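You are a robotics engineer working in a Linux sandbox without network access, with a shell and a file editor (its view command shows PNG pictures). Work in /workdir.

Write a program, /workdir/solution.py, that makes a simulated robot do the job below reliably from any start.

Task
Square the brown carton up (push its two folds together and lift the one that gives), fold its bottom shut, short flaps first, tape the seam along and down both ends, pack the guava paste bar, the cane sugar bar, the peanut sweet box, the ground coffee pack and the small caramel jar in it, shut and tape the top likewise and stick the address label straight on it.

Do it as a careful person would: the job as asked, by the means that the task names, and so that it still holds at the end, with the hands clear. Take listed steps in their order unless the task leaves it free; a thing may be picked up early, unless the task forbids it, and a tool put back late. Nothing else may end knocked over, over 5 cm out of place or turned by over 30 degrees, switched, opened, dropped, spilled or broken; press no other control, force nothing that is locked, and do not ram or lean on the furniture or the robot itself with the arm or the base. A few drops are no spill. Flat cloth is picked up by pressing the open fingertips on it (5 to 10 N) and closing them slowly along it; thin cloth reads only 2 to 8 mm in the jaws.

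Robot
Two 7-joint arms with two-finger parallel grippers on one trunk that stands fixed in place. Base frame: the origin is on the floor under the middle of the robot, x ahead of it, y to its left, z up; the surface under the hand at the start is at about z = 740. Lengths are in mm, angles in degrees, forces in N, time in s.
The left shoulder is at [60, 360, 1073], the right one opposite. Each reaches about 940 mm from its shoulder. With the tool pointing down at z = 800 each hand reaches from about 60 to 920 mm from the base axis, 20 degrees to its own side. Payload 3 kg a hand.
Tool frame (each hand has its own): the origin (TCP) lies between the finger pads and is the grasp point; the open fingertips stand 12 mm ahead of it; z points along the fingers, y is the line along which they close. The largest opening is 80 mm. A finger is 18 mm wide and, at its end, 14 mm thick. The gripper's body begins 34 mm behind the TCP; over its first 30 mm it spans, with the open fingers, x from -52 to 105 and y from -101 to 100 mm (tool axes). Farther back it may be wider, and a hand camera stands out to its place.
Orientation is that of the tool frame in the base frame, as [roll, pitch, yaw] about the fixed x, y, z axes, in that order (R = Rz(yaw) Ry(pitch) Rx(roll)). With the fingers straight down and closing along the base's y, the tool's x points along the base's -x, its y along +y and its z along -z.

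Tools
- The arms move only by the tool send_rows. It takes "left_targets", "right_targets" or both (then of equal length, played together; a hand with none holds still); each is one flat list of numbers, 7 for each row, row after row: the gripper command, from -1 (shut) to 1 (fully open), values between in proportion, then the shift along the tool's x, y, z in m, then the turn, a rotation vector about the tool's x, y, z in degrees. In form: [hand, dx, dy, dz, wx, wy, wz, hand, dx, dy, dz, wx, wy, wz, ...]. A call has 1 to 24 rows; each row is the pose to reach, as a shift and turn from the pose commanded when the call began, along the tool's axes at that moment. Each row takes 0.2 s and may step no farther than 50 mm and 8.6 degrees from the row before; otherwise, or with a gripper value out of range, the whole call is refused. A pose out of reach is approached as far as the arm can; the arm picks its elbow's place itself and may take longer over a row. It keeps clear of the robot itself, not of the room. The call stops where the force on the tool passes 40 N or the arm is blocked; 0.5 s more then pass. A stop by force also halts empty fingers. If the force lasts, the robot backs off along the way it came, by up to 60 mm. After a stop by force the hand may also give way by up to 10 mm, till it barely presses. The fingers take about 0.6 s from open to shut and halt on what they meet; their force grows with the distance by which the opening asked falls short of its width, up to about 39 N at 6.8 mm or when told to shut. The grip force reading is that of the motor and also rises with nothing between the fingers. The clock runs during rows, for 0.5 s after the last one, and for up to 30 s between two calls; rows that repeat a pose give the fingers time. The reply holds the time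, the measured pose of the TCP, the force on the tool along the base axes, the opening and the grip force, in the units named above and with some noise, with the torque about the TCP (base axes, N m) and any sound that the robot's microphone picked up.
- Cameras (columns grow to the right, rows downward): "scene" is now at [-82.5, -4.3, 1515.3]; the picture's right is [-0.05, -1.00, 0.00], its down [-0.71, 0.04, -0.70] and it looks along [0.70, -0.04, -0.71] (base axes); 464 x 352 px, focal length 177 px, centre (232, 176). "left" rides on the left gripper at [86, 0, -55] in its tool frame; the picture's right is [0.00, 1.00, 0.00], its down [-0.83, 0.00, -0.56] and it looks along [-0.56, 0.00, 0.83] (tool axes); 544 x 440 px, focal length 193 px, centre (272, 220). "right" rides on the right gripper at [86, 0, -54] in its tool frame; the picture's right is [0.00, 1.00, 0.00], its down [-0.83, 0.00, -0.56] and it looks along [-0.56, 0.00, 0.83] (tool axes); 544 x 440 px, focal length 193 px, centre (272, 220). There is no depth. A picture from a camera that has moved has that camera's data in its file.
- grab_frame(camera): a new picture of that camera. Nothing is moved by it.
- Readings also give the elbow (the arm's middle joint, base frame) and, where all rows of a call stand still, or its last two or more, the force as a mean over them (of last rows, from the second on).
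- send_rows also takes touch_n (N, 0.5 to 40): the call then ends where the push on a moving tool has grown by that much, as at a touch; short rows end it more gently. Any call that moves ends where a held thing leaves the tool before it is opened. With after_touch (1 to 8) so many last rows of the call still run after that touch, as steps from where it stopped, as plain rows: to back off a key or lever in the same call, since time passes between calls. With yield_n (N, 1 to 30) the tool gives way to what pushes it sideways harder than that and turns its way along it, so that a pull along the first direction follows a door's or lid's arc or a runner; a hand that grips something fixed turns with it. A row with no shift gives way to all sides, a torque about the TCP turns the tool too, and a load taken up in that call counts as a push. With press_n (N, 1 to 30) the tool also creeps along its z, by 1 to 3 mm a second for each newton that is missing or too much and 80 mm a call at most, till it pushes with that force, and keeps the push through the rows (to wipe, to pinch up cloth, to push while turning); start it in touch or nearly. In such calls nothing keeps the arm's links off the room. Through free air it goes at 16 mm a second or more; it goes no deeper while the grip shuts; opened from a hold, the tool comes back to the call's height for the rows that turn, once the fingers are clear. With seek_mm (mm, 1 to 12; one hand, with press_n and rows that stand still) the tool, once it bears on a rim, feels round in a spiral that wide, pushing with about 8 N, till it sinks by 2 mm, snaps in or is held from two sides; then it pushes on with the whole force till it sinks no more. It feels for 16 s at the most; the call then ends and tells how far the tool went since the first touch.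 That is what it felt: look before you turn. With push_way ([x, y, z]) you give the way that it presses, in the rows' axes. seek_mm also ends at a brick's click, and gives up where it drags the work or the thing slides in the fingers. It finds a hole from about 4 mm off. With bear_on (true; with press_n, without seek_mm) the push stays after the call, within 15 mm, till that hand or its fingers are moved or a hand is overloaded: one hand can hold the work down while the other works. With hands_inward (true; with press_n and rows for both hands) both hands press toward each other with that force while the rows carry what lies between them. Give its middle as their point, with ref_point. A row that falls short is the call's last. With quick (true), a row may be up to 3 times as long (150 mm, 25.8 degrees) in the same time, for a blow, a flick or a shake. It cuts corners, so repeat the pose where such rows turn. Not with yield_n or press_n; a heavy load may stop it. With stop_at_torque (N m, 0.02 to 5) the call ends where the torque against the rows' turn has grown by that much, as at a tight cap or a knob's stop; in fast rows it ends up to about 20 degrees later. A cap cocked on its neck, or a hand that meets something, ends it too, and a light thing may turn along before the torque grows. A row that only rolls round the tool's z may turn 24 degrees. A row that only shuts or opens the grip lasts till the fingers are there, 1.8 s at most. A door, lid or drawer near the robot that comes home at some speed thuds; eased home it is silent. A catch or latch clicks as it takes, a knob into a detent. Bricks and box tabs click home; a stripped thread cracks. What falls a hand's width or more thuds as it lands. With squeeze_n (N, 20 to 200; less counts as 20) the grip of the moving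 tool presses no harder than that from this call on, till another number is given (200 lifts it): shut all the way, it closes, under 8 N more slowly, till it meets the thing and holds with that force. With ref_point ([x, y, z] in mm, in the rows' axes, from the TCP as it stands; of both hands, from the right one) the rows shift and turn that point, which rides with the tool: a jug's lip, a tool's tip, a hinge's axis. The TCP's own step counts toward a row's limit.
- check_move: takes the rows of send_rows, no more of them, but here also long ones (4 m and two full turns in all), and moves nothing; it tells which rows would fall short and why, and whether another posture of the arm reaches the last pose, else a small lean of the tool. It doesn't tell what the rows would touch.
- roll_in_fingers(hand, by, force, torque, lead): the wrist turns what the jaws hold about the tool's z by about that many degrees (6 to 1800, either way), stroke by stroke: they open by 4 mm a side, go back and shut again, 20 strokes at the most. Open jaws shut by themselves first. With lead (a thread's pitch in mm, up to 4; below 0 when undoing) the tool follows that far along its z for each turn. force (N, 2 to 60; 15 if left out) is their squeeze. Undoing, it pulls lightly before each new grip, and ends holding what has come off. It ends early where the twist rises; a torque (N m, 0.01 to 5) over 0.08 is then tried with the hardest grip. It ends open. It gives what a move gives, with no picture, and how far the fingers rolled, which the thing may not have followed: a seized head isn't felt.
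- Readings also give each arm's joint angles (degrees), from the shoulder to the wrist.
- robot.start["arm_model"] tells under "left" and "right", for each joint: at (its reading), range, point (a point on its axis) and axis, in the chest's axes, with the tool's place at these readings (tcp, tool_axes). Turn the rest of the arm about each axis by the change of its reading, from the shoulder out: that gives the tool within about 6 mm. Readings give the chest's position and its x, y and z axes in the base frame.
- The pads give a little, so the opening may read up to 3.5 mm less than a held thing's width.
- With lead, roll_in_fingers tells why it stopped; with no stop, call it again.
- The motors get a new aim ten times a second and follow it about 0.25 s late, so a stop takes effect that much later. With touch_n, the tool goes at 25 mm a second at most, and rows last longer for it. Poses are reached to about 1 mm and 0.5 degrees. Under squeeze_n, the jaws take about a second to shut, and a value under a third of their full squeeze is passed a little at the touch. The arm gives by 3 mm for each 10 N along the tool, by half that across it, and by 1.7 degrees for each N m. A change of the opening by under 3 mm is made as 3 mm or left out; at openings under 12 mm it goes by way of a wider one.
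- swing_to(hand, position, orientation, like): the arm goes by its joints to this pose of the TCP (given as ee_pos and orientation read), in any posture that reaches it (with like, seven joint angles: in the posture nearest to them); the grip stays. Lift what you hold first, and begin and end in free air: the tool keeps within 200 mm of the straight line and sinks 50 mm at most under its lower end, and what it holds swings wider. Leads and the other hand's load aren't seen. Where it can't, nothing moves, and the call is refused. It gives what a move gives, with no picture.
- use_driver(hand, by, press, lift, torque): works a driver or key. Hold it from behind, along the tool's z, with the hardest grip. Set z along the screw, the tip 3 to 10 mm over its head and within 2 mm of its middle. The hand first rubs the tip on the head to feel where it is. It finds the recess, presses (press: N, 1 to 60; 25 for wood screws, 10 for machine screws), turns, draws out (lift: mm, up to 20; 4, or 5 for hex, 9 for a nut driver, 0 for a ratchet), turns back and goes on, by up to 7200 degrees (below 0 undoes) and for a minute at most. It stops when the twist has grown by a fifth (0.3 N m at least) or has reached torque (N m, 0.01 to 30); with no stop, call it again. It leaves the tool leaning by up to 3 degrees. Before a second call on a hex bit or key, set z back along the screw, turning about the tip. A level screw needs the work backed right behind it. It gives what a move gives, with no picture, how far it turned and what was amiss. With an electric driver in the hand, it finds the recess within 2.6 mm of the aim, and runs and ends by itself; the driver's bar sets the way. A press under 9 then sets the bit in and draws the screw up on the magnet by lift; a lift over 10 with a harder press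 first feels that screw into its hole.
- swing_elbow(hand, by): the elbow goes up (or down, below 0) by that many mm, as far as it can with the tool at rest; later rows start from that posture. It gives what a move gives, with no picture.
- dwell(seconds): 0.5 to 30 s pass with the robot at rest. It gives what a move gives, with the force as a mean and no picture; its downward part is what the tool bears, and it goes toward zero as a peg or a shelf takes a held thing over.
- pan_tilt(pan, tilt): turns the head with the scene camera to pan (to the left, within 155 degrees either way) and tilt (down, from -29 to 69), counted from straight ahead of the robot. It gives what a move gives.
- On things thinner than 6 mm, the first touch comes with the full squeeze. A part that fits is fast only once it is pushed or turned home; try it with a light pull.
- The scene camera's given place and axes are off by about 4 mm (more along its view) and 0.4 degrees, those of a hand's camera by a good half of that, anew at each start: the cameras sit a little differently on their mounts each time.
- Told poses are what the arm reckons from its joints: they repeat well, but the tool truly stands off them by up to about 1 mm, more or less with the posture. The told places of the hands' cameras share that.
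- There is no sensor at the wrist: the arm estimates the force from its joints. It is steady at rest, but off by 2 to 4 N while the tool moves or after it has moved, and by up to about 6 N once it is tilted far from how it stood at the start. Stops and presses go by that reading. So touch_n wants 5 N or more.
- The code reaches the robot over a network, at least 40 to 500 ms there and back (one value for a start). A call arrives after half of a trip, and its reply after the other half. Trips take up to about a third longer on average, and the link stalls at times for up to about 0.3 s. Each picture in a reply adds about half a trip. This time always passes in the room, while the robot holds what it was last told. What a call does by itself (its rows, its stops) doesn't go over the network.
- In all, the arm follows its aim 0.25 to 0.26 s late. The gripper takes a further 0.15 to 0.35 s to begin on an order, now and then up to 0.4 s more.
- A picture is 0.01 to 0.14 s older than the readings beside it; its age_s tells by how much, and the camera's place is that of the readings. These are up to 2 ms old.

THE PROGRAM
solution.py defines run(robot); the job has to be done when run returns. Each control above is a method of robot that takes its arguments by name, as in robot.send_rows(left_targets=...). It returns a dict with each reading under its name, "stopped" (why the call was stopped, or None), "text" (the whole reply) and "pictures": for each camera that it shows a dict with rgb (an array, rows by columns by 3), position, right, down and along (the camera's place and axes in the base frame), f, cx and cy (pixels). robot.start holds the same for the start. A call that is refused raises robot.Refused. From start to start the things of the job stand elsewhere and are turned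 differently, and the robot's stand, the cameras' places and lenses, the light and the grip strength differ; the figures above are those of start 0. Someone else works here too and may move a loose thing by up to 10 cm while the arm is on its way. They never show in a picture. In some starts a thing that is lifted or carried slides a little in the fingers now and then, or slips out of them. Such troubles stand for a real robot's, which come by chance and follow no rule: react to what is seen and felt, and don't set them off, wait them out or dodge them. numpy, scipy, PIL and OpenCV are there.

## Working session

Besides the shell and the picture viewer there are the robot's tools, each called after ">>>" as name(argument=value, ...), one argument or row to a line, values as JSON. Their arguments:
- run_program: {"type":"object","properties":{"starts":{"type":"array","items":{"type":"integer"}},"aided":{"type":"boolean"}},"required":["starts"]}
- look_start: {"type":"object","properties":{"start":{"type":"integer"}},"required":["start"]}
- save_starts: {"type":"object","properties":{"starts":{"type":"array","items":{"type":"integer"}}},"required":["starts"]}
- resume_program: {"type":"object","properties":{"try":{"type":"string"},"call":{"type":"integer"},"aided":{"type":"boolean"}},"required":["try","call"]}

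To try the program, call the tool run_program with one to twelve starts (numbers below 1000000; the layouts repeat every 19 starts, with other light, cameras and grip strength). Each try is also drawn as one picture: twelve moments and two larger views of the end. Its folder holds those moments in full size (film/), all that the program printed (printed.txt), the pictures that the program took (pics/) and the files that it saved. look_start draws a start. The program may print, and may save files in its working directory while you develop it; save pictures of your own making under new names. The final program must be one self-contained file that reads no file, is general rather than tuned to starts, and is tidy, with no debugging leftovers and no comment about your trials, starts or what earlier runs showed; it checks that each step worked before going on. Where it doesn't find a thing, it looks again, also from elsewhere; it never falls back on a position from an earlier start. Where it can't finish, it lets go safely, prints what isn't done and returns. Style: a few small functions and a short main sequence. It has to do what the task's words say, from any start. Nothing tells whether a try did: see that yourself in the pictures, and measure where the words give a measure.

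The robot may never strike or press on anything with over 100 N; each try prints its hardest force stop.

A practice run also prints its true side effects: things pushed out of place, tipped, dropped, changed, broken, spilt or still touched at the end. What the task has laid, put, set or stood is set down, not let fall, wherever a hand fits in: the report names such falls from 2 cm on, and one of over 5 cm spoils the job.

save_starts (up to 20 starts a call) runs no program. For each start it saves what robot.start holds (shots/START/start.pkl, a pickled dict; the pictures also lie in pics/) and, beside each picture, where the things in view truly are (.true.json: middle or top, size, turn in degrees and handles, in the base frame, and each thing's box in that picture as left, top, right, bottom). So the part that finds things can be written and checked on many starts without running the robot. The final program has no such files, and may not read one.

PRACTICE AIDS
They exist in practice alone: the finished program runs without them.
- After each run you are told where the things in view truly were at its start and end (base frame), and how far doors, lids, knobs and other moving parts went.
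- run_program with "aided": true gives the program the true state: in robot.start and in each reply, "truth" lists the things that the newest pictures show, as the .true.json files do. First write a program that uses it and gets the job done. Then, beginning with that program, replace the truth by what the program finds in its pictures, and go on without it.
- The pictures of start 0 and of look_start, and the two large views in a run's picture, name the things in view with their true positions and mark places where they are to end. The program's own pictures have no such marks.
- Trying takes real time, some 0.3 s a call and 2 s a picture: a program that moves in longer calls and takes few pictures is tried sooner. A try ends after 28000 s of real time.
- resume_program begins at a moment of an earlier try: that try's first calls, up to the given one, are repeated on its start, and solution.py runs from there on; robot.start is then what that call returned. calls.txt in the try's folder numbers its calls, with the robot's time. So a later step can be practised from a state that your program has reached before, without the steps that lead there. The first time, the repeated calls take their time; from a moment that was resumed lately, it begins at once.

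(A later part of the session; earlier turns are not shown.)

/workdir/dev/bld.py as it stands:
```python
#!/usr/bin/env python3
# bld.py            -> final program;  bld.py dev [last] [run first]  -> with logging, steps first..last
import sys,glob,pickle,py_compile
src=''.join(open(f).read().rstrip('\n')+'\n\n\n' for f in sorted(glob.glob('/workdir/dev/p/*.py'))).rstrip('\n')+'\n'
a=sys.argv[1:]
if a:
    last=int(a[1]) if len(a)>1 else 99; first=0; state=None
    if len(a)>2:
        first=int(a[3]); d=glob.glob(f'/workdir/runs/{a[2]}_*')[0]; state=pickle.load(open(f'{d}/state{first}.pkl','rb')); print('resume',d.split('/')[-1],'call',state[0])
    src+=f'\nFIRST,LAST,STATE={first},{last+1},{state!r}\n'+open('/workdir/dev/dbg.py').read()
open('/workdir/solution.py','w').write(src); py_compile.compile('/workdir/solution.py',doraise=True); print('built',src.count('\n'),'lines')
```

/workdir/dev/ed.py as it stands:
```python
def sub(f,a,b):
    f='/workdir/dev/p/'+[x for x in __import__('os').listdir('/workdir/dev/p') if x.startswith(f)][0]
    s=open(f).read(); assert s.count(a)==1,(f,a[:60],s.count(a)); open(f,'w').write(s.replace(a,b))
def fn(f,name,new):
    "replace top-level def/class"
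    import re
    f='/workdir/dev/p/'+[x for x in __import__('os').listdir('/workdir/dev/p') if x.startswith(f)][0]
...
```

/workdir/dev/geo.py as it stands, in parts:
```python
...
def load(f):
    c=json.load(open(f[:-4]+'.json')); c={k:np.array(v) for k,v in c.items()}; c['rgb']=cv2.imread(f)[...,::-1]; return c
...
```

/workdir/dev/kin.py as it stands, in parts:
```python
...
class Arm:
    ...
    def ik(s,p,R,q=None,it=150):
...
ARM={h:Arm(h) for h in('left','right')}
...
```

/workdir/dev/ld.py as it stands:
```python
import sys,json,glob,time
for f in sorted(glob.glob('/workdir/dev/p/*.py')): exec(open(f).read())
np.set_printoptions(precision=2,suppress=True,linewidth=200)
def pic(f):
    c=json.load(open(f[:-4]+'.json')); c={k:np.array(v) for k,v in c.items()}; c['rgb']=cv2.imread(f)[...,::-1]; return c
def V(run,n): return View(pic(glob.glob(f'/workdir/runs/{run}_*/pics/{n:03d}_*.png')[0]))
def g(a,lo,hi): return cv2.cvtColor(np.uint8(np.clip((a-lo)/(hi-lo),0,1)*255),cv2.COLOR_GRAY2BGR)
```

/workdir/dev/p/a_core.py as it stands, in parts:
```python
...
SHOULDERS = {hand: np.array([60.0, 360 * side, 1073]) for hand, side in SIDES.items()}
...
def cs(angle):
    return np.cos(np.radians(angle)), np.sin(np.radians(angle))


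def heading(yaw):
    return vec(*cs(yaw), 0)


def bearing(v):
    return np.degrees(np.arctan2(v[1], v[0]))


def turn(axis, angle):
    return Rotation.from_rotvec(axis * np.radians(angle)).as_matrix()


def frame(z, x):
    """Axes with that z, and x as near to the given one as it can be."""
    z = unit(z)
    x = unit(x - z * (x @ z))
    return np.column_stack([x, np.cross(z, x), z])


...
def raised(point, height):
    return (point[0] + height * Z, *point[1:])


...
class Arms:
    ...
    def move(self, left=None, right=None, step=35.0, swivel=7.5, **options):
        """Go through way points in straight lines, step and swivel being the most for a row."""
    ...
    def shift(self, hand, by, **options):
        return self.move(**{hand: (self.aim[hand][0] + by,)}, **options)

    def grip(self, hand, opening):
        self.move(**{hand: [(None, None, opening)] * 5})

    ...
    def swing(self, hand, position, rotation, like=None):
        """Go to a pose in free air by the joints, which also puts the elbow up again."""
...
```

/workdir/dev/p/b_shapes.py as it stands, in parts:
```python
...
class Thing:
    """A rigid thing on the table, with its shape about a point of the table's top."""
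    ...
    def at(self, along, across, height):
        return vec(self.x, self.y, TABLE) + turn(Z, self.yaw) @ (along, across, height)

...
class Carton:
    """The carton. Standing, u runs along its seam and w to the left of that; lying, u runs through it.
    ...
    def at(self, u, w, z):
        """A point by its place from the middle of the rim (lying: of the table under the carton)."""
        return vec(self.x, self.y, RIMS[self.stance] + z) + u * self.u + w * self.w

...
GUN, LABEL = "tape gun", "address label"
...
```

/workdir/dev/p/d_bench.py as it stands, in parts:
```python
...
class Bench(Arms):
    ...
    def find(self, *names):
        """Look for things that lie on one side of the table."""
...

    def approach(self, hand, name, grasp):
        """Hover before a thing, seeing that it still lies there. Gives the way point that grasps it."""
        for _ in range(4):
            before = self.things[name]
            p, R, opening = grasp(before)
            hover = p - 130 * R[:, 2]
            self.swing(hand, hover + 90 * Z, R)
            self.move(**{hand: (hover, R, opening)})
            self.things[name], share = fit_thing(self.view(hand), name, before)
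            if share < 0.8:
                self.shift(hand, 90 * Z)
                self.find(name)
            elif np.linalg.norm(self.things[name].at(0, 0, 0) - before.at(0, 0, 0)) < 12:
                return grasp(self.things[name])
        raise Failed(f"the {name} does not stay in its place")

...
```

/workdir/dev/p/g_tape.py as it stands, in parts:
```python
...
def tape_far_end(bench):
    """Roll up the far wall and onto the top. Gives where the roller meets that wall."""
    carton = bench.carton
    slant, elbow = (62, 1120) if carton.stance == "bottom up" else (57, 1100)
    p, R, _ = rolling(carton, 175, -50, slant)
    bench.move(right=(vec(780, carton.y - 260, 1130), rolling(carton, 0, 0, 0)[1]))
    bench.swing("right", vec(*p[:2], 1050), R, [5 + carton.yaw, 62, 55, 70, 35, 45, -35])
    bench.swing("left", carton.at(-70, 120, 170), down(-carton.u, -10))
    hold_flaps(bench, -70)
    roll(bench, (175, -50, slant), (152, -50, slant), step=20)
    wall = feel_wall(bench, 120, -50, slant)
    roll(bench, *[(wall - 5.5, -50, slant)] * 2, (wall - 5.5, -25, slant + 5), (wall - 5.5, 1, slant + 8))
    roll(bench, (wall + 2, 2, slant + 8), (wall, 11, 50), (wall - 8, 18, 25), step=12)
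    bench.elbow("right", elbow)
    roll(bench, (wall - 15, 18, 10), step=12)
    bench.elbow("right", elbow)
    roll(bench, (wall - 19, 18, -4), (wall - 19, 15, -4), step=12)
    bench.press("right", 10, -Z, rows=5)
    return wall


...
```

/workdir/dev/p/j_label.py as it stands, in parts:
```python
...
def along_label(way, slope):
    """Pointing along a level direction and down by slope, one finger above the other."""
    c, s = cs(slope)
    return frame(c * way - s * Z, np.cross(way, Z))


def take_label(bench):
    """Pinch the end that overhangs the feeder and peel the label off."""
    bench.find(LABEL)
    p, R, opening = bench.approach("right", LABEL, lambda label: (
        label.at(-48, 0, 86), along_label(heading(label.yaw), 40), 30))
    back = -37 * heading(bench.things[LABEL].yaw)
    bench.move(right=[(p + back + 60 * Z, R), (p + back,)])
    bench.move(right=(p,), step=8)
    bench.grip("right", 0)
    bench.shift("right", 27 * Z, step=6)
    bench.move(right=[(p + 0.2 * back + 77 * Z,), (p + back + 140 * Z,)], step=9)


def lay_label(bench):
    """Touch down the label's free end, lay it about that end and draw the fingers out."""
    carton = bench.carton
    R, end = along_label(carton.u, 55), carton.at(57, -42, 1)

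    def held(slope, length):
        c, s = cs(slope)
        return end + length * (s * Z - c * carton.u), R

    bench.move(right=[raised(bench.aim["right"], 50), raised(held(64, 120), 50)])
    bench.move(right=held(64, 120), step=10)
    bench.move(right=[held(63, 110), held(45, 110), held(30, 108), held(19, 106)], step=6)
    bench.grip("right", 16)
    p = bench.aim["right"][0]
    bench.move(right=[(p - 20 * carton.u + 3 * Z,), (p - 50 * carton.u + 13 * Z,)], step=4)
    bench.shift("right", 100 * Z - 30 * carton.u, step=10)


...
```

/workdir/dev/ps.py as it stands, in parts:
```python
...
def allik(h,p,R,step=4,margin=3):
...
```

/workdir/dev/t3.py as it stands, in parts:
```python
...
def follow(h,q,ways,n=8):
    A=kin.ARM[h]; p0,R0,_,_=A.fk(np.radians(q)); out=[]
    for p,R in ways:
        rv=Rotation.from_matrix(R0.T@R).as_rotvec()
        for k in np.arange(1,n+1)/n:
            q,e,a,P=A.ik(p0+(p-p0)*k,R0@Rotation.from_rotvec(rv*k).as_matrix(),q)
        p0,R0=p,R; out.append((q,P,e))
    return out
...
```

```bash
cd /workdir/dev; cat ed.py; cat t5.py; cat t3.py; cat lay.json | python3 -c "
import json,sys
L=json.load(sys.stdin)
for k in (L if isinstance(L,dict) else range(len(L))):
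    print(k,json.dumps(L[k])[:420])
"
```

```text
def sub(f,a,b):
    f='/workdir/dev/p/'+[x for x in __import__('os').listdir('/workdir/dev/p') if x.startswith(f)][0]
    s=open(f).read(); assert s.count(a)==1,(f,a[:60],s.count(a)); open(f,'w').write(s.replace(a,b))
def fn(f,name,new):
    "replace top-level def/class"
    import re
    f='/workdir/dev/p/'+[x for x in __import__('os').listdir('/workdir/dev/p') if x.startswith(f)][0]
    s=open(f).read(); m=re.search(r'^(def|class) '+name+r'\b.*?(?=^\S|\Z)',s,re.S|re.M); assert m,name
    open(f,'w').write(s[:m.start()]+(new.strip('\n')+'\n\n\n' if new else '')+s[m.end():])
import ps
from t3 import *
L=json.load(open('lay.json')); A=kin.ARM['right']; lo,hi=np.degrees(A.rng.T)
for k in '6 12 14 2'.split():
    lab=Thing(*L[k]['label'],None); h=heading(lab.yaw); row=[]
    R=along_label(h,42); p=lab.at(-48,0,86); back=-32*h
    for H in (150,100):
      Q=ps.allik('right',p-40*h+H*Z,R,12,5)
      for q in Q:
        if q[1]<0 or q[0]>0: continue
        o=follow('right',q,[(x,R) for x in (p+back,p,p+.2*back+77*Z,p+back+140*Z)],4)
        m=min(np.minimum(q-lo,hi-q).min() for q,_,_ in o); e=max(e for _,_,e in o)
        if m>10: print(k,H,np.int32(q),round(m),round(e))
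import kin
from ld import *
def follow(h,q,ways,n=8):
    A=kin.ARM[h]; p0,R0,_,_=A.fk(np.radians(q)); out=[]
    for p,R in ways:
        rv=Rotation.from_matrix(R0.T@R).as_rotvec()
        for k in np.arange(1,n+1)/n:
            q,e,a,P=A.ik(p0+(p-p0)*k,R0@Rotation.from_rotvec(rv*k).as_matrix(),q)
        p0,R0=p,R; out.append((q,P,e))
    return out
def seg(p,a,b):
    t=np.clip((p-a)@(b-a)/((b-a)@(b-a)),0,1); return np.linalg.norm(p-a-t*(b-a))
def gunclear(c,P):
    o=[]
    for u,z,s in [(25,14,-4),(-30,14,-4),(-80,14,-4),(-120,14,-4),(-134,14,-35),(-140,0,-55),(-136,-3,-68),(-130,-52,-70),(-131,-52,-40)]:
        p,R,_=rolling(c,u,z,s); G=R@GUN_TO_TOOL.T
        pts=[p+G@(a,0,0) for a in (-112,-50,0)]+[p+G@(79+50*x,29+50*y,25) for x,y in map(cs,range(0,360,45))]
        o.append(round(min(min(seg(x,P[3],P[4]),seg(x,P[1],P[3])) for x in pts)))
    return o
if __name__=='__main__':
  for c,q in ((Carton(633,-32,-47.4,'upright'),[31,19,-10,104,10,48,-31]),(Carton(622,-15,-45.4,'bottom up'),[13,11,8,103,3,57,-26])):
    R=down(-c.u,-10)
    for name,R2,u in (('cam+w30',down(c.w,-30),20),('cam+w40',down(c.w,-40),60),('cam-u roll',turn(c.u,-35)@down(-c.u,0),60),('cam-u roll',turn(c.u,-25)@down(-c.u,0),30),('cam+u roll',turn(c.u,-35)@down(c.u,0),60),('diag',down(unit(c.w-c.u),-30),40)):
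        o=follow('left',q,[(c.at(-70,0,19),R),(c.at(-70,20,80),R),(c.at(-50,90,80),R2),(c.at(u,66,15),R2)])
        qq,P,e=o[-1]; print(name,np.round(qq),'elbow',np.round(P[3]),'wrist',np.round(P[4]),round(e),gunclear(c,P))
0 {"flat": [710.0, -10.0, 0.0], "guava": [575.0, 258.0, -54.0], "cane": [755.0, 309.0, -83.0], "peanut": [847.0, 295.0, 52.0], "coffee": [794.0, 488.0, 75.0], "jar": [665.0, 386.0, -84.0], "label": [695.0, -485.0, 0.0], "gun": [631.0, -337.0, 2.0]}
1 {"flat": [685.6384046693228, -41.83058025925882, 6.0], "guava": [700.0, 299.0, 13.0], "cane": [581.0, 307.0, 30.0], "peanut": [703.0, 540.0, 98.0], "coffee": [857.0, 242.0, 94.0], "jar": [581.0, 513.0, -90.0], "label": [728.0, -510.0, -15.0], "gun": [708.0, -313.0, -5.0]}
2 {"flat": [710.0, -110.0, 0.0], "guava": [610.0, 180.0, -88.0], "cane": [729.0, 157.0, 79.0], "peanut": [841.0, 340.0, -168.0], "coffee": [698.0, 369.0, -10.0], "jar": [868.0, 136.0, -170.0], "label": [695.0, -585.0, 0.0], "gun": [631, -437, 2]}
3 {"flat": [710.0, -60.0, 0.0], "guava": [640.0, 247.0, 70.0], "cane": [889.0, 184.0, 103.0], "peanut": [727.0, 263.0, 109.0], "coffee": [784.0, 404.0, -85.0], "jar": [615.0, 386.0, -27.0], "label": [695.0, -535.0, 0.0], "gun": [631.0, -387.0, 2.0]}
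4 {"flat": [710.0, 90.0, 0.0], "guava": [705.0, 369.0, -170.0], "cane": [699.0, 594.0, -83.0], "peanut": [860.0, 403.0, -34.0], "coffee": [831.0, 554.0, 152.0], "jar": [570.0, 477.0, -170.0], "label": [695.0, -385.0, 0.0], "gun": [631.0, -237.0, 2.0]}
5 {"flat": [723.0764439872385, -75.8944910110258, 10.0], "guava": [644.0, 219.0, -94.0], "cane": [749.0, 217.0, 169.0], "peanut": [934.0, 243.0, -67.0], "coffee": [765.0, 371.0, -84.0], "jar": [865.0, 455.0, -39.0], "label": [665.0, -553.0, -27.0], "gun": [671.0, -330.0, -9.0]}
6 {"flat": [691.0764439872385, -68.89449101102582, 10.0], "guava": [622.0, 216.0, 133.0], "cane": [860.0, 263.0, -134.0], "peanut": [738.0, 280.0, -119.0], "coffee": [865.0, 412.0, 116.0], "jar": [680.0, 434.0, -130.0], "label": [674.0, -577.0, 20.0], "gun": [646.0, -390.0, 0.0]}
7 {"flat": [711.1490457983616, 75.0069401226029, -9.0], "guava": [609.0, 428.0, 155.0], "cane": [720.0, 357.0, -85.0], "peanut": [840.0, 366.0, -103.0], "coffee": [904.0, 495.0, -53.0], "jar": [737.0, 530.0, -31.0], "label": [705.0, -370.0, -25.0], "gun": [656.0, -204.0, -8.0]}
8 {"flat": [704.4662810167224, -7.4568382049573785, 15.0], "guava": [616.0, 301.0, -99.0], "cane": [697.0, 403.0, 104.0], "peanut": [918.0, 271.0, 93.0], "coffee": [830.0, 305.0, -80.0], "jar": [715.0, 301.0, -162.0], "label": [880.0, -528.0, 36.0], "gun": [711.0, -337.0, 2.0]}
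9 {"flat": [710.0, 40.0, 0.0], "guava": [670.0, 318.0, 95.0], "cane": [769.0, 333.0, 143.0], "peanut": [866.0, 470.0, 98.0], "coffee": [739.0, 458.0, 68.0], "jar": [567.0, 366.0, 1.0], "label": [695.0, -435.0, 0.0], "gun": [631.0, -287.0, 2.0]}
10 {"flat": [710.0, -60.0, 0.0], "guava": [806.0, 346.0, -155.0], "cane": [671.0, 233.0, 81.0], "peanut": [859.0, 243.0, 49.0], "coffee": [708.0, 439.0, -9.0], "jar": [587.0, 319.0, 78.0], "label": [695.0, -535.0, 0.0], "gun": [631.0, -387.0, 2.0]}
11 {"flat": [739.4897727833056, -31.238628485071246, -3.0], "guava": [605.0, 365.0, 52.0], "cane": [720.0, 366.0, -170.0], "peanut": [710.0, 478.0, 5.0], "coffee": [904.0, 438.0, -96.0], "jar": [844.0, 301.0, 30.0], "label": [737.0, -493.0, -20.0], "gun": [649.0, -337.0, -1.0]}
12 {"flat": [685.2266688083915, 27.41134856852534, 14.0], "guava": [606.0, 307.0, -79.0], "cane": [773.0, 333.0, -78.0], "peanut": [928.0, 256.0, -74.0], "coffee": [875.0, 444.0, 156.0], "jar": [601.0, 459.0, -116.0], "label": [737.0, -512.0, 29.0], "gun": [670, -310, 10]}
13 {"flat": [710.0, 40.0, 0.0], "guava": [599.0, 365.0, -108.0], "cane": [688.0, 309.0, -69.0], "peanut": [890.0, 330.0, -9.0], "coffee": [736.0, 512.0, 178.0], "jar": [615.0, 477.0, -46.0], "label": [695.0, -435.0, 0.0], "gun": [631.0, -287.0, 2.0]}
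14 {"flat": [722.4897727833056, -87.23862848507125, -3.0], "guava": [571.0, 178.0, -99.0], "cane": [662.0, 209.0, -66.0], "peanut": [845.0, 184.0, -68.0], "coffee": [815.0, 351.0, -49.0], "jar": [576.0, 306.0, -73.0], "label": [660.0, -624.0, 5.0], "gun": [651.0, -455.0, 8.0]}
15 {"flat": [670.6891357525309, 149.21348002442568, 12.0], "guava": [625.0, 439.0, -43.0], "cane": [886.0, 426.0, 6.0], "peanut": [636.0, 630.0, -101.0], "coffee": [807.0, 594.0, -158.0], "jar": [554.0, 548.0, 88.0], "label": [765.0, -436.0, 39.0], "gun": [627.0, -242.0, 12.0]}
16 {"flat": [689.8196825299428, -29.653902953599413, 4.0], "guava": [630.0, 424.0, 46.0], "cane": [720.0, 303.0, -178.0], "peanut": [870.0, 240.0, 106.0], "coffee": [594.0, 288.0, -52.0], "jar": [847.0, 346.0, 140.0], "label": [715.0, -531.0, -10.0], "gun": [650, -350, 2]}
17 {"flat": [710.0, -10.0, 0.0], "guava": [888.0, 256.0, 135.0], "cane": [648.0, 271.0, -12.0], "peanut": [821.0, 438.0, -116.0], "coffee": [712.0, 410.0, -14.0], "jar": [658.0, 490.0, -168.0], "label": [695.0, -485.0, 0.0], "gun": [631.0, -337.0, 2.0]}
18 {"flat": [668.3868853446061, -12.528392423206299, 3.0], "guava": [610.0, 280.0, -88.0], "cane": [705.0, 280.0, -88.0], "peanut": [867.0, 281.0, 126.0], "coffee": [736.0, 390.0, 148.0], "jar": [571.0, 403.0, -113.0], "label": [695.0, -485.0, 0.0], "gun": [631, -337, 2]}
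```

```bash
cd /workdir/dev; cat kin.py ps.py ld.py; python3 -c "
import kin,numpy as np
print(np.degrees(kin.ARM['right'].rng).round()); print(np.degrees(kin.ARM['left'].rng).round())"; nproc
```

```text
import numpy as np, pickle
from scipy.spatial.transform import Rotation as Rot
from lib0 import *
S=pickle.load(open('/workdir/shots/0/start.pkl','rb'))
def rv(a,t):
    K=np.array([[0,-a[2],a[1]],[a[2],0,-a[0]],[-a[1],a[0],0]]); return np.eye(3)+np.sin(t)*K+(1-np.cos(t))*K@K
class Arm:
    def __init__(s,h):
        m=S['arm_model'][h]; c=np.array(S['chest position'])
        s.q0=np.radians(m['at']); s.P=np.array(m['point'])+c; s.A=np.array([unit(a) for a in m['axis']])
        s.tcp=np.array(m['tcp'])+c; s.R0=np.array(m['tool_axes']).T; s.rng=np.radians(m['range'])
        s.home=np.radians([0,10,0,110,0,60,0])
    def fk(s,q):
        R=np.eye(3);t=np.zeros(3);P=[];A=[]
        for i in range(7):
            p=R@s.P[i]+t;a=R@s.A[i];P.append(p);A.append(a)
            Q=rv(a,q[i]-s.q0[i]);R=Q@R;t=Q@(t-p)+p
        return R@s.tcp+t,R@s.R0,np.array(P),np.array(A)
    def ik(s,p,R,q=None,it=150):
        q=(s.home if q is None else np.radians(q)).copy()
        for k in range(it):
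            x,Q,P,A=s.fk(q)
            e=np.r_[(p-x)/300,Rot.from_matrix(R@Q.T).as_rotvec()]
            if np.linalg.norm(e)<1e-3:break
            J=np.vstack([np.cross(A,x-P).T/300,A.T])
            n=np.linalg.norm(e)
            if n>.3:e=e*.3/n
            free=np.ones(7)
            for _ in range(3):
                Jf=J*free
                d=Jf.T@np.linalg.solve(Jf@Jf.T+1e-3*np.eye(6),e)
                bad=((q+d<s.rng[:,0])|(q+d>s.rng[:,1]))&(free>0)
                if not bad.any():break
                free[bad]=0
            q=np.clip(q+d,s.rng[:,0],s.rng[:,1])
        x,Q,P,A=s.fk(q)
        return np.degrees(q),np.linalg.norm(p-x),np.degrees(Rot.from_matrix(R@Q.T).magnitude()),P
ARM={h:Arm(h) for h in('left','right')}
def chk(h,p,R,q=None,tag=''):
    q,e,a,P=ARM[h].ik(np.array(p,float),R,q)
    print(tag,h,np.round(p),'q',np.round(q).astype(int),'err %.0f %.0f'%(e,a),'elbow',np.round(P[3]),'wrist',np.round(P[4]));return q
if __name__=='__main__':
    print(ARM['right'].fk(np.radians([32, 43, -26, 92, 4, 52, 99]))[0])
    for y in(200,100,0,-100,-200):
        for x in (550,650,750):
            chk('right',(x,y,800),DOWN)
    for y in(150,0,-150):
        chk('right',(600,y,1000),rot('y',-90)@DOWN)
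from kin import *
for f in ('sq.py','fl.py','tp.py'): exec(open(f).read())
def sp1(w,u,v):
    u=u-w*(w@u); v=v-w*(w@v); return np.arctan2(w@np.cross(u,v),u@v)
def sp2(w1,w2,u,v):
    c=w1@w2; a=(c*(w2@u)-w1@v)/(c*c-1); b=(c*(w1@v)-w2@u)/(c*c-1); n=np.cross(w1,w2)
    g=(u@u-a*a-b*b-2*a*b*c)/(n@n)
    if g<0: return []
    return [(sp1(w1,z,v),sp1(w2,u,z)) for z in (a*w1+b*w2+s*np.sqrt(g)*n for s in (1,-1))]
def allik(h,p,R,step=4,margin=3):
    m=ARM[h]; A,P=m.A,m.P; lo,hi=np.degrees(m.rng.T); out=[]; Sh,W=P[1],P[5]
    Rg=R@m.R0.T; tg=p-Rg@m.tcp
    for q7 in np.arange(lo[6]+margin,hi[6]-margin,step):
        Q7=rv(A[6],-(np.radians(q7)-m.q0[6])); G=Rg@Q7; t=Rg@(P[6]-Q7@P[6])+tg
        d=np.linalg.norm(G@W+t-Sh); w=A[3]; u=W-P[3]; v=Sh-P[3]; dd=d*d-(w@(u-v))**2; u=u-w*(w@u); v=v-w*(w@v)
        c=(u@u+v@v-dd)/2/np.linalg.norm(u)/np.linalg.norm(v)
        if abs(c)>1: continue
        for d4 in (sp1(w,u,v)+s*np.arccos(c) for s in (1,-1)):
            q4=(np.degrees(d4+m.q0[3])+180)%360-180
            if not 28<q4<hi[3]-margin: continue
            R4=rv(w,d4); a=R4.T@(Sh-P[3])+P[3]-W; b=G.T@(Sh-t)-W; b*=np.linalg.norm(a)/np.linalg.norm(b)
            for d5,d6 in sp2(A[4],A[5],b,a):
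                M=G@(R4@rv(A[4],d5)@rv(A[5],d6)).T
                for d1,d2 in sp2(A[0],A[1],A[2],M@A[2]):
                    N=(rv(A[0],d1)@rv(A[1],d2)).T@M; d3=sp1(A[2],A[1],N@A[1])
                    q=np.degrees(np.array([d1,d2,d3,d4,d5,d6,0])+m.q0); q[:6]=(q[:6]+180)%360-180; q[6]=q7
                    if (q>lo+margin).all() and (q<hi-margin).all() and abs(q[0])<100: out.append(q)
    return np.array(out)
def dp(h,path,jump=22):
    "path of best least margin"
    lo,hi=np.degrees(ARM[h].rng.T); prev=None; hist=[]
    for i,(p,R) in enumerate(path):
        Q=allik(h,p,R)
        if not len(Q): return 'none at %d'%i
        m=np.minimum(Q-lo,hi-Q).min(1)
        if prev is None: sc=m; bp=None; cost=0*m
        else:
            D=np.abs(Q[:,None]-prev[None]).max(2); S_=np.where(D<jump,np.minimum(sc[None],m[:,None]),-99)
            bp=(S_-.01*(cost[None]+D**2/10)).argmax(1); k=np.arange(len(Q)); sc=S_[k,bp]; cost=cost[bp]+D[k,bp]**2/10
            if sc.max()<0: return 'break at %d'%i
        prev=Q; hist.append((Q,bp))
    j=(sc-.01*cost).argmax(); best=sc[j]; o=[]
    for Q,bp in hist[::-1]:
        o.append(Q[j]); j=bp[j] if bp is not None else 0
    return best,np.array(o[::-1])
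def dense(ws,n=5):
    ws=np.array(ws,float); return [a+(b-a)*k/n for a,b in zip(ws,ws[1:]) for k in range(n)]+[ws[-1]]
import sys,json,glob,time
for f in sorted(glob.glob('/workdir/dev/p/*.py')): exec(open(f).read())
np.set_printoptions(precision=2,suppress=True,linewidth=200)
def pic(f):
    c=json.load(open(f[:-4]+'.json')); c={k:np.array(v) for k,v in c.items()}; c['rgb']=cv2.imread(f)[...,::-1]; return c
def V(run,n): return View(pic(glob.glob(f'/workdir/runs/{run}_*/pics/{n:03d}_*.png')[0]))
def g(a,lo,hi): return cv2.cvtColor(np.uint8(np.clip((a-lo)/(hi-lo),0,1)*255),cv2.COLOR_GRAY2BGR)
[[-164.  164.]
 [ -99.   99.]
 [-164.  164.]
 [   6.  174.]
 [-164.  164.]
 [ -33.  179.]
 [-209.  119.]]
[[-164.  164.]
 [ -99.   99.]
 [-164.  164.]
 [   6.  174.]
 [-164.  164.]
 [ -33.  179.]
 [-209.  119.]]
2
```

```bash
cd /workdir/dev; cat > t6.py <<'E'
import ps
from t3 import *
L=json.load(open('lay.json')); A=kin.ARM['right']; lo,hi=np.degrees(A.rng.T)
for flip in (0,1):
 for ga in (-45,-30,30,45):
  print('flip',flip,'ga',ga)
  for k in '0 5 6 7 8 12 14 15 4'.split():
    lab=Thing(*L[k]['label'],None); h=heading(lab.yaw)
    R=along_label(h,42)@turn(Y,ga)@turn(Z,180*flip); p=lab.at(-48,0,86); back=-32*h
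    Q=ps.allik('right',p-40*h+130*Z,R,10,5); best=(-1,)
    for q in Q:
        if q[1]<-15 or abs(q[0])>45 or abs(q[2])>50: continue
        o=follow('right',q,[(x,R) for x in (p+back,p,p+back+140*Z)],2)
        m=min(np.minimum(q-lo,hi-q).min() for q in [q]+[a for a,_,_ in o]); e=max(e for _,_,e in o)
        if e<2 and m>best[0]: best=(round(m),np.int32(q))
    print('  ',k,R[:,2].round(2),R[:,0].round(2),*best)
E
time python3 t6.py
```

```text
flip 0 ga -45
   0 [ 0.53  0.71 -0.47] [ 0.53 -0.71 -0.47] 2 [ -25   13   -2  127   78   63 -194]
   5 [ 0.79  0.39 -0.47] [ 0.15 -0.87 -0.47] -1
   6 [ 0.25  0.84 -0.47] [ 0.74 -0.48 -0.47] 8 [ -44   30    3  101   51   86 -194]
   7 [ 0.78  0.42 -0.47] [ 0.18 -0.86 -0.47] -1
   8 [ 0.01  0.88 -0.47] [ 0.84 -0.26 -0.47] -1
   12 [ 0.12  0.87 -0.47] [ 0.8  -0.36 -0.47] 8 [ -21   39  -15   87   60   96 -194]
   14 [ 0.46  0.75 -0.47] [ 0.59 -0.66 -0.47] 6 [ -40   24   -3  111   62   79 -194]
   15 [-0.04  0.88 -0.47] [ 0.85 -0.22 -0.47] 19 [ -42   45   22   80   37   88 -184]
   4 [ 0.53  0.71 -0.47] [ 0.53 -0.71 -0.47] -1
flip 0 ga -30
   0 [ 0.64  0.5  -0.58] [ 0.37 -0.87 -0.33] -1
   5 [ 0.8   0.15 -0.58] [-0.06 -0.94 -0.33] -1
   6 [ 0.43  0.69 -0.58] [ 0.65 -0.69 -0.33] -1
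   7 [ 0.79  0.18 -0.58] [-0.03 -0.94 -0.33] -1
   8 [ 0.23  0.78 -0.58] [ 0.81 -0.48 -0.33] -1
   12 [ 0.32  0.75 -0.58] [ 0.74 -0.58 -0.33] 6 [ -34   28    3  103   56   71 -194]
   14 [ 0.6   0.55 -0.58] [ 0.45 -0.83 -0.33] -1
   15 [ 0.19  0.79 -0.58] [ 0.83 -0.44 -0.33] 7 [ -23   32   -1   95   55   77 -194]
   4 [ 0.64  0.5  -0.58] [ 0.37 -0.87 -0.33] -1
flip 0 ga 30
   0 [ 0.64 -0.5  -0.58] [-0.37 -0.87  0.33] 27 [   0    6  -12  135 -121   23   26]
   5 [ 0.35 -0.74 -0.58] [-0.72 -0.6   0.33] -1
   6 [ 0.78 -0.25 -0.58] [-0.05 -0.94  0.33] 5 [ 26  15 -49 128 146  17 106]
   7 [ 0.37 -0.73 -0.58] [-0.7  -0.63  0.33] 46 [ 25  12 -11 127 -71  54  16]
   8 [ 0.81 -0.03 -0.58] [ 0.21 -0.92  0.33] 17 [ -36   48   13   77 -113  -15  -24]
   12 [ 0.81 -0.13 -0.58] [ 0.09 -0.94  0.33] 7 [  8  18 -24 119 141  14 106]
   14 [ 0.68 -0.44 -0.58] [-0.29 -0.9   0.33] -1
   15 [ 0.81  0.02 -0.58] [ 0.26 -0.91  0.33] 12 [ -2  19  -6 115 134  13 106]
   4 [ 0.64 -0.5  -0.58] [-0.37 -0.87  0.33] -1
flip 0 ga 45
   0 [ 0.53 -0.71 -0.47] [-0.53 -0.71  0.47] -1
   5 [ 0.15 -0.87 -0.47] [-0.79 -0.39  0.47] -1
   6 [ 0.74 -0.48 -0.47] [-0.25 -0.84  0.47] -1
   7 [ 0.18 -0.86 -0.47] [-0.78 -0.42  0.47] 56 [  0  21  21 117 -70  79  16]
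   8 [ 0.84 -0.26 -0.47] [-0.01 -0.88  0.47] 3 [ -42   43   27   85 -146    9    6]
   12 [ 0.8  -0.36 -0.47] [-0.12 -0.87  0.47] -1
   14 [ 0.59 -0.66 -0.47] [-0.46 -0.75  0.47] 17 [  11   10  -38  132 -138   24   36]
   15 [ 0.85 -0.22 -0.47] [ 0.04 -0.88  0.47] -1
   4 [ 0.53 -0.71 -0.47] [-0.53 -0.71  0.47] 37 [  0   7   9 136 -94  52  16]
flip 1 ga -45
   0 [ 0.53  0.71 -0.47] [-0.53  0.71  0.47] 46 [-25  13  -1 127  78  63 -14]
   5 [ 0.79  0.39 -0.47] [-0.15  0.87  0.47] -1
   6 [ 0.25  0.84 -0.47] [-0.74  0.48  0.47] 52 [-44  30   3 101  51  86 -14]
   7 [ 0.78  0.42 -0.47] [-0.18  0.86  0.47] 25 [ 16   6 -16 137 128  33 -24]
   8 [ 0.01  0.88 -0.47] [-0.84  0.26  0.47] -1
   12 [ 0.12  0.87 -0.47] [-0.8   0.36  0.47] 43 [-21  39 -15  87  60  96 -14]
   14 [ 0.46  0.75 -0.47] [-0.59  0.66  0.47] 56 [-40  24  -3 111  62  79 -14]
   15 [-0.04  0.88 -0.47] [-0.85  0.22  0.47] 37 [-10  46 -22  77  63 104 -14]
   4 [ 0.53  0.71 -0.47] [-0.53  0.71  0.47] -1
flip 1 ga -30
   0 [ 0.64  0.5  -0.58] [-0.37  0.87  0.33] -1
   5 [ 0.8   0.15 -0.58] [0.06 0.94 0.33] 30 [ -7   4  -9 138 118  26 -24]
   6 [ 0.43  0.69 -0.58] [-0.65  0.69  0.33] -1
   7 [ 0.79  0.18 -0.58] [0.03 0.94 0.33] 8 [ 39   9 -34 132 146  17 -34]
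   8 [ 0.23  0.78 -0.58] [-0.81  0.48  0.33] -1
   12 [ 0.32  0.75 -0.58] [-0.74  0.58  0.33] 54 [-34  28   3 103  56  71 -14]
   14 [ 0.6   0.55 -0.58] [-0.45  0.83  0.33] -1
   15 [ 0.19  0.79 -0.58] [-0.83  0.44  0.33] 50 [-23  32  -1  95  55  77 -14]
   4 [ 0.64  0.5  -0.58] [-0.37  0.87  0.33] -1
flip 1 ga 30
   0 [ 0.64 -0.5  -0.58] [ 0.37  0.87 -0.33] 27 [   0    6  -12  135 -121   23 -154]
   5 [ 0.35 -0.74 -0.58] [ 0.72  0.6  -0.33] -1
   6 [ 0.78 -0.25 -0.58] [ 0.05  0.94 -0.33] 5 [ 26  15 -49 128 146  17 -74]
   7 [ 0.37 -0.73 -0.58] [ 0.7   0.63 -0.33] 43 [  25   12  -11  127  -71   54 -164]
   8 [ 0.81 -0.03 -0.58] [-0.21  0.92 -0.33] 38 [-13  38   1  89 102   8 -44]
   12 [ 0.81 -0.13 -0.58] [-0.09  0.94 -0.33] 11 [ 26  21 -42 121 137  18 -64]
   14 [ 0.68 -0.44 -0.58] [ 0.29  0.9  -0.33] -1
   15 [ 0.81  0.02 -0.58] [-0.26  0.91 -0.33] 15 [ 19  21 -29 117 131  18 -64]
   4 [ 0.64 -0.5  -0.58] [ 0.37  0.87 -0.33] -1
flip 1 ga 45
   0 [ 0.53 -0.71 -0.47] [ 0.53  0.71 -0.47] -1
   5 [ 0.15 -0.87 -0.47] [ 0.79  0.39 -0.47] -1
   6 [ 0.74 -0.48 -0.47] [ 0.25  0.84 -0.47] -1
   7 [ 0.18 -0.86 -0.47] [ 0.78  0.42 -0.47] 44 [   0   21   21  117  -70   79 -164]
   8 [ 0.84 -0.26 -0.47] [ 0.01  0.88 -0.47] 3 [ 21  49 -42  87 142  12 -54]
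   12 [ 0.8  -0.36 -0.47] [ 0.12  0.87 -0.47] -1
   14 [ 0.59 -0.66 -0.47] [ 0.46  0.75 -0.47] 17 [  11   10  -38  132 -138   24 -144]
   15 [ 0.85 -0.22 -0.47] [-0.04  0.88 -0.47] -1
   4 [ 0.53 -0.71 -0.47] [ 0.53  0.71 -0.47] 37 [  -1    7    9  136  -95   52 -164]
real	0m4.682s
user	0m4.666s
sys	0m0.085s
```

```bash
cd /workdir/dev; cat > t6.py <<'E'
import ps
from t3 import *
L=json.load(open('lay.json')); A=kin.ARM['right']; lo,hi=np.degrees(A.rng.T)
like=np.array([-25,20,0,115,70,65,-14.])
def near(p,R,like):
    Q=ps.allik('right',p,R,1,3)
    return Q[np.linalg.norm(Q-like,axis=1).argmin()] if len(Q) else None
for ga in (-35,-45):
  print('ga',ga)
  for k in '0 1 5 6 7 8 11 12 14 15 4 2'.split():
    lab=Thing(*L[k]['label'],None); h=heading(lab.yaw)
    R=along_label(h,42)@turn(Y,ga)@turn(Z,180); p=lab.at(-48,0,86); back=-35*h
    q,e,a,_=A.ik(p+back+150*Z,R,like)
    c=Carton(628,-30,-45,'upright'); R2=along_label(c.u,55)@turn(Y,ga)@turn(Z,180); end=c.at(57,-42,1)
    held=lambda s,l:(end+l*(cs(s)[1]*Z-cs(s)[0]*c.u),R2)
    o=follow('right',q,[(x,R) for x in (p+back,p,p+back+190*Z)],4)
    o2=follow('right',o[-1][0],[raised(held(64,120),50),held(64,120),held(19,106),(held(19,106)[0]-80*c.u+113*Z,R2)],8)
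    f=lambda o:(round(min(np.minimum(q-lo,hi-q).min() for q,_,_ in o)),round(max(e for _,_,e in o)))
    print('  ',k,np.int32(q),round(e),np.int32(o[1][0]),f(o),np.int32(o2[2][0]),f(o2))
E
time python3 t6.py
```

```text
ga -35
   0 [-23   7   0 131  82  50 -12] 0 [-23  31   1 120  93  48 -28] (42, 0) [ 91  48 -52 109 163  -5  20] (1, 0)
   1 [-20   9   2 128  97  36 -11] 0 [-20  33   2 116 109  39 -29] (45, 0) [ 91  48 -52 109 163  -5  20] (0, 0)
   5 [-21   2   2 138 109  31 -17] 0 [-22  27   0 126 124  38 -37] (35, 0) [ 91  48 -52 109 163  -5  20] (0, 0)
   6 [-33  22  -6 109  58  78 -15] 0 [-32  41  -3 102  64  70 -24] (58, 0) [ 91  47 -52 109 163  -5  20] (0, 0)
   7 [ -8   5  12 132 138  17 -31] 0 [ -8  28   7 123 149  29 -50] (10, 0) [ 91  47 -52 109 163  -5  20] (0, 0)
   8 [-44  77  57  33   0  90  18] 10 [-38  85  43  32  10  79   8] (14, 26) [ 95  50 -52 112 140  -2  48] (9, 0)
   11 [-17  10   5 128 105  30 -13] 0 [-17  33   3 116 119  34 -31] (41, 0) [ 91  47 -52 109 163  -5  20] (0, 0)
   12 [-29  30  -2  97  56  80 -12] 0 [-27  47   0  90  60  72 -19] (51, 0) [ 91  47 -52 109 163  -5  20] (0, 0)
   14 [-34  17  -8 118  66  68 -13] 0 [-33  37  -5 109  75  63 -24] (56, 0) [ 91  48 -52 109 163  -5  20] (1, 0)
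   15 [-25  34   0  89  53  83 -10] 0 [-23  52   2  82  55  75 -16] (47, 0) [ 92  49 -52 110 152  -4  33] (11, 0)
   4 [-16   3   6 136  92  42 -13] 0 [-16  28   6 124 105  42 -33] (37, 0) [ 91  48 -52 109 163  -5  20] (1, 0)
   2 [-29  14  -4 121  74  59 -11] 0 [-29  36  -2 111  83  55 -23] (53, 0) [ 91  48 -52 109 163  -5  20] (1, 0)
ga -45
   0 [-26  12   0 127  77  63 -11] 0 [-25  35   1 115  84  59 -24] (47, 0) [101  54 -61 118 162  11  29] (1, 0)
   1 [-23  12   1 127  91  49  -9] 0 [-23  35   2 114 100  50 -24] (47, 0) [101  53 -61 118 163  11  27] (0, 0)
   5 [-25   3   0 138 102  44 -14] 0 [-25  29   0 126 112  49 -31] (36, 0) [101  53 -61 118 163  11  27] (0, 0)
   6 [-35  28  -6 100  55  90 -13] 0 [-34  47  -3  92  58  82 -20] (52, 0) [101  53 -61 118 163  11  27] (0, 0)
   7 [-11   4  11 135 125  30 -22] 0 [-12  29   8 125 134  39 -40] (26, 0) [101  53 -61 118 163  11  27] (0, 0)
   8 [-46  80  64  32  -3  97  19] 34 [-38  83  38  35  17  86   6] (16, 51) [ 52  32  -5 129  47 -32 117] (0, 16)
   11 [-21  11   3 127  99  43 -11] 0 [-21  35   3 115 108  45 -26] (46, 0) [101  53 -61 118 163  11  28] (0, 0)
   12 [-31  36  -1  87  53  92  -9] 0 [-29  54   0  78  55  85 -15] (44, 0) [101  53 -61 118 163  11  28] (0, 0)
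   14 [-36  22  -8 111  63  81 -12] 0 [-36  42  -5 101  68  74 -21] (56, 0) [101  54 -61 118 163  11  28] (1, 0)
   15 [-27  42   1  78  50  96  -7] 0 [-24  60   2  68  50  88 -12] (39, 0) [101  53 -61 118 163  10  27] (0, 0)
   4 [-19   7   5 134  86  54 -12] 0 [-19  31   5 122  95  52 -27] (40, 0) [101  54 -61 118 163  11  28] (1, 0)
   2 [-32  19  -5 115  70  71 -10] 0 [-32  40  -2 105  76  67 -20] (58, 0) [101  54 -61 118 163  11  29] (1, 0)
real	0m5.477s
user	0m5.502s
sys	0m0.077s
```

```bash
cd /workdir/dev; cat > t6.py <<'E'
import ps
from t3 import *
L=json.load(open('lay.json')); A=kin.ARM['right']; lo,hi=np.degrees(A.rng.T)
f=lambda o:(round(min(np.minimum(q-lo,hi-q).min() for q,_,_ in o)),round(max(e for _,_,e in o)))
for y in (-118,-30,66):
 for sg in (1,-1):
  for ga in (-45,-30,-15):
    c=Carton(628,y,-45+.07*(y+30),'upright'); R2=along_label(sg*c.u,55)@turn(Y,ga)@turn(Z,180); end=c.at(57*sg,-42,1)
    held=lambda s,l:(end+l*(cs(s)[1]*Z-cs(s)[0]*c.u*sg),R2)
    Q=ps.allik('right',*raised(held(64,120),50),2,5); res=[]
    for q in Q[::3]:
        if q[1]<0 or abs(q[0])>70 or abs(q[2])>70: continue
        o2=follow('right',q,[held(64,120),held(19,106),(held(19,106)[0]-80*sg*c.u+113*Z,R2)],2)
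        m,e=f([(q,0,0)]+o2)
        if e<2: res.append((m,tuple(np.int32(q))))
    print(y,sg,ga,*[(m,np.array(q)) for m,q in sorted(res)[::-1][:1]])
E
time python3 t6.py
```

```text
-118 1 -45 (23, array([ -44,    8,   62,  131, -130,   15,  -94], dtype=int32))
-118 1 -30 (6, array([ 61,  18, -24, 118, 114, -25,  48], dtype=int32))
-118 1 -15 (43, array([  23,    3,    1,  130,  -58,   34, -152], dtype=int32))
-118 -1 -45
-118 -1 -30 (38, array([  4,  37,  15,  76,   9, 108, -28], dtype=int32))
-118 -1 -15 (59, array([  3,  26,  12,  92,  18,  90, -32], dtype=int32))
-30 1 -45 (26, array([ -16,   12,   42,  124, -124,   16, -100], dtype=int32))
-30 1 -30 (44, array([  50,    9,  -24,  127,  -76,   15, -136], dtype=int32))
-30 1 -15 (53, array([ -27,   22,   65,  120,  -74,   51, -146], dtype=int32))
-30 -1 -45
-30 -1 -30
-30 -1 -15 (48, array([  4,  35,  22,  81,  13,  92, -26], dtype=int32))
66 1 -45 (29, array([  15,   18,   16,  114, -118,   12, -104], dtype=int32))
66 1 -30 (55, array([  -2,   20,   41,  116,  -85,   30, -138], dtype=int32))
66 1 -15 (59, array([  -3,   26,   49,  109,  -71,   51, -150], dtype=int32))
66 -1 -45
66 -1 -30
66 -1 -15
real	0m6.338s
user	0m6.340s
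sys	0m0.101s
```

```bash
cd /workdir/dev; cat > t6.py <<'E'
import ps
from t3 import *
L=json.load(open('lay.json')); A=kin.ARM['right']; lo,hi=np.degrees(A.rng.T)
like=np.array([-25,20,0,115,80,55,-14.])
f=lambda o:(round(min(np.minimum(q-lo,hi-q).min() for q,_,_ in o)),round(max(e for _,_,e in o)))
for k in L:
    lab=Thing(*L[k]['label'],None); h=heading(lab.yaw); az=lab.yaw-bearing(lab.at(0,0,0)-SHOULDERS['right'])
    ga=np.interp(az,(-10,46),(-48,-16))
    R=along_label(h,42)@turn(Y,ga)@turn(Z,180); p=lab.at(-48,0,86); back=-35*h; hov=p-130*R[:,2]
    q,e,a,_=A.ik(hov+90*Z,R,like)
    o=follow('right',q,[(x,R) for x in (hov,p+back+60*Z,p+back,p,p+back+190*Z)],4)
    print('  ',k,round(az),round(ga),np.int32(q),round(e),np.int32(o[3][0]),f([(q,0,0)]+o))
E
time python3 t6.py
```

```text
   0 11 -36 [-30   7  -5 130  73  60 -12] 0 [-23  31   2 119  92  49 -27] (43, 0)
   1 -2 -44 [-30   9  -3 130  83  56 -10] 0 [-23  35   2 115 101  48 -24] (44, 0)
   2 20 -31 [-34  12  -9 122  69  62 -12] 0 [-28  35  -1 113  86  51 -25] (51, 0)
   3 15 -33 [-32   9  -7 126  71  61 -12] 0 [-26  33   0 116  89  50 -26] (46, 0)
   4 2 -41 [-25   3   0 136  79  58 -13] 0 [-18  30   6 123  98  48 -29] (37, 0)
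   5 -9 -48 [-33   1  -6 141  89  56 -14] 0 [-27  29   0 125 110  51 -30] (32, 0)
   6 39 -20 [-34  14 -10 117  60  67 -18] 0 [-29  34  -2 112  76  52 -31] (54, 0)
   7 -24 -48 [-20  -3   6 148 111  43 -18] 0 [-13  29   8 125 130  42 -38] (26, 0)
   8 48 -16 [-29  48  -3  63  55  76  -3] 0 [-22  66   0  55  58  62  -7] (32, 0)
   9 7 -38 [-28   5  -2 134  76  59 -12] 0 [-21  30   4 122  95  48 -28] (40, 0)
   10 15 -33 [-32   9  -7 126  71  61 -12] 0 [-26  33   0 116  89  50 -26] (46, 0)
   11 -9 -47 [-29   9  -1 131  89  55 -11] 0 [-22  35   3 114 106  48 -25] (42, 0)
   12 42 -18 [-30  20  -6 108  59  67 -16] 0 [-24  39   0 103  71  52 -26] (59, 0)
   13 7 -38 [-28   5  -2 134  76  59 -12] 0 [-21  30   4 122  95  48 -28] (40, 0)
   14 29 -26 [-36  12 -11 121  65  64 -15] 0 [-31  34  -4 114  82  52 -28] (50, 0)
   15 45 -16 [-26  23  -3 103  57  67 -15] 0 [-20  42   2  99  67  52 -25] (57, 0)
   16 5 -40 [-31   9  -5 128  78  58 -10] 0 [-25  34   1 115  96  49 -24] (46, 0)
   17 11 -36 [-30   7  -5 130  73  60 -12] 0 [-23  31   2 119  92  49 -27] (43, 0)
   18 11 -36 [-30   7  -5 130  73  60 -12] 0 [-23  31   2 119  92  49 -27] (43, 0)
real	0m1.192s
user	0m1.260s
sys	0m0.087s
```

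```bash
cd /workdir/dev
python3 - <<'E'
from ed import sub,fn
sub('d','def approach(self, hand, name, grasp):','def approach(self, hand, name, grasp, like=None):')
sub('d','self.swing(hand, hover + 90 * Z, R)','self.swing(hand, hover + 90 * Z, R, like)')
fn('j','along_label','''
def along_label(way, slope, aside):
    """Pointing along a level direction and down by slope, one finger above the other, the wrist swung aside."""
    c, s = cs(slope)
    return frame(c * way - s * Z, np.cross(Z, way)) @ turn(Y, aside)
''')
fn('j','take_label','''
def take_label(bench):
    """Pinch the end that overhangs the feeder and peel the label off. Gives how far the wrist is aside."""
    bench.find(LABEL)
    label = bench.things[LABEL]
    aside = np.interp(label.yaw - bearing(label.at(0, 0, 0) - SHOULDERS["right"]), (-10, 46), (48, 16))
    p, R, opening = bench.approach("right", LABEL, lambda label: (
        label.at(-49, 0, 86), along_label(heading(label.yaw), 40, aside), 30), [-25, 20, 0, 115, 80, 55, -14])
    back = -37 * heading(bench.things[LABEL].yaw)
    bench.move(right=[(p + back + 60 * Z, R), (p + back,)])
    bench.move(right=(p,), step=8)
    bench.grip("right", 0)
    bench.shift("right", 27 * Z, step=6)
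    bench.move(right=[(p + 0.2 * back + 77 * Z,), (p + back + 140 * Z,)], step=9)
    return aside
''')
sub('j','def lay_label(bench):','def lay_label(bench, aside):')
sub('j','along_label(carton.u, 55)','along_label(carton.u, 55, aside)')
sub('j','''    bench.move(right=[raised(bench.aim["right"], 50), raised(held(64, 120), 50)])
''','''    bench.shift("right", 100 * Z)
    bench.swing("right", *raised(held(64, 120), 90), [-5, 17, 38, 120, -100, 22, -120])
''')
sub('j','''    take_label(bench)
    lay_label(bench)
''','''    lay_label(bench, take_label(bench))
''')
# tape tails
s=open('p/g_tape.py').read()
s=s.replace('-50, slant','-36, slant').replace('(wall - 5.5, -25, slant + 5)','(wall - 5.5, -18, slant + 5)').replace('-52, ','-41, ')
s=s.replace('''    slant, elbow = (62, 1120) if carton.stance == "bottom up" else (57, 1100)
''','''    slant, elbow = 60, 1110
''')
open('p/g_tape.py','w').write(s)
E
grep -n "\-36\|\-41" p/g_tape.py; ./bld.py dev 99 100 19
```

```text
98:    p, R, _ = rolling(carton, 175, -36, slant)
103:    roll(bench, (175, -36, slant), (152, -36, slant), step=20)
104:    wall = feel_wall(bench, 120, -36, slant)
105:    roll(bench, *[(wall - 5.5, -36, slant)] * 2, (wall - 5.5, -18, slant + 5), (wall - 5.5, 1, slant + 8))
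124:    roll(bench, *[(wall + 7, -3, -68)] * 2, (wall + 7, -41, -70))
126:    for slant in (-60, -41, -46, -40):
127:        roll(bench, (wall + 5, -41, slant))
129:    roll(bench, (wall - 15, -41, -55))
resume 100_start0 call 369
built 1264 linesgrep: warning: stray \ before -
```

>>> resume_program(
  try="100_start0",
  call=369,
  aided=true,
)

```text
start 0: the program ran to its end; ended at 848 s after 17 calls; force stops 0; side effects: sweets label is still touched; picture: runs/102_start0/film.png
truly, at the start (base frame, mm): guava paste bar middle [575.0, 258.0, 756.0], turned -54.0 degrees; brown carton inside top [665.0, 75.0, 828.0], turned -90.0 degrees; cane sugar bar middle [755.0, 309.0, 754.0], turned -83.0 degrees; peanut sweet box middle [847.0, 295.0, 757.0], turned 52.0 degrees; ground coffee pack middle [794.0, 488.0, 759.0], turned 75.0 degrees; small caramel jar middle [665.0, 386.0, 770.0], turned -84.0 degrees; address label middle [695.0, -485.0, 815.0], turned -90.0 degrees; brown carton back bottom flap middle [616.0, -95.0, 752.0], turned to 0.0 degrees (shut 90.0, open 0.0); brown carton right bottom flap middle [620.0, -130.0, 745.0], turned to -0.0 degrees (shut 90.0, open 0.0); brown carton back wall middle [710.0, -95.0, 752.0], turned to 178.0 degrees (shut 90.0, open 0.0); brown carton front bottom flap middle [616.0, 75.0, 742.0], turned to 0.0 degrees (shut 90.0, open 0.0); brown carton left bottom flap middle [620.0, 110.0, 749.0], turned to 0.0 degrees (shut 90.0, open 0.0); brown carton left wall middle [710.0, 110.0, 749.0], turned to 2.0 degrees (shut 90.0, open 0.0); brown carton back top flap middle [804.0, -95.0, 752.0], turned to 0.0 degrees (shut 90.0, open 0.0); red tape gun middle [724.0, -316.0, 769.0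], turned 2.0 degrees; brown carton front top flap middle [804.0, 75.0, 742.0], turned to 0.0 degrees (shut 90.0, open 0.0)
truly, at the end (base frame, mm): brown carton middle [576.0, -98.0, 792.0], turned 132.0 degrees; address label middle [646.0, -277.0, 1091.0], turned -91.0 degrees; brown carton left top flap middle [691.0, -98.0, 839.0], turned to 90.0 degrees (shut 90.0, open 0.0); brown carton front top flap middle [608.0, -69.0, 843.0], turned to 90.3 degrees (shut 90.0, open 0.0); brown carton left wall middle [720.0, -129.0, 792.0], turned to 88.4 degrees (shut 90.0, open 0.0); brown carton right top flap middle [587.0, 21.0, 839.0], turned to 90.0 degrees (shut 90.0, open 0.0); red tape gun middle [724.0, -295.0, 769.0], turned 2.0 degrees; brown carton back top flap middle [670.0, -8.0, 843.0], turned to 90.3 degrees (shut 90.0, open 0.0); brown carton right wall middle [557.0, 52.0, 792.0], turned to 88.4 degrees (shut 90.0, open 0.0); label feeder middle [722.0, -485.0, 777.0], turned -90.0 degrees; brown carton back wall middle [702.0, 21.0, 792.0], turned to 91.6 degrees (shut 90.0, open 0.0)
truly, parts that move: brown carton back bottom flap turns from 90 (shut) to 0 (open) degrees: 0 at the start, 0 to 0 on the way, 0 at the end; brown carton right bottom flap turns from 90 (shut) to 0 (open) degrees: -0 at the start, -0 to -0 on the way, -0 at the end; brown carton back wall turns from 90 (shut) to 0 (open) degrees: 178 at the start, 91.6 to 178 on the way, 91.6 at the end; brown carton front bottom flap turns from 90 (shut) to 0 (open) degrees: 0 at the start, 0 to 0 on the way, 0 at the end; brown carton left bottom flap turns from 90 (shut) to 0 (open) degrees: 0 at the start, 0 to 0 on the way, 0 at the end; brown carton left wall turns from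 90 (shut) to 0 (open) degrees: 2 at the start, 2 to 88.4 on the way, 88.4 at the end; brown carton back top flap turns from 90 (shut) to 0 (open) degrees: 0 at the start, 0 to 90.3 on the way, 90.3 at the end; brown carton front top flap turns from 90 (shut) to 0 (open) degrees: 0 at the start, 0 to 90.3 on the way, 90.3 at the end
ended: it found no way there; nothing moved
```

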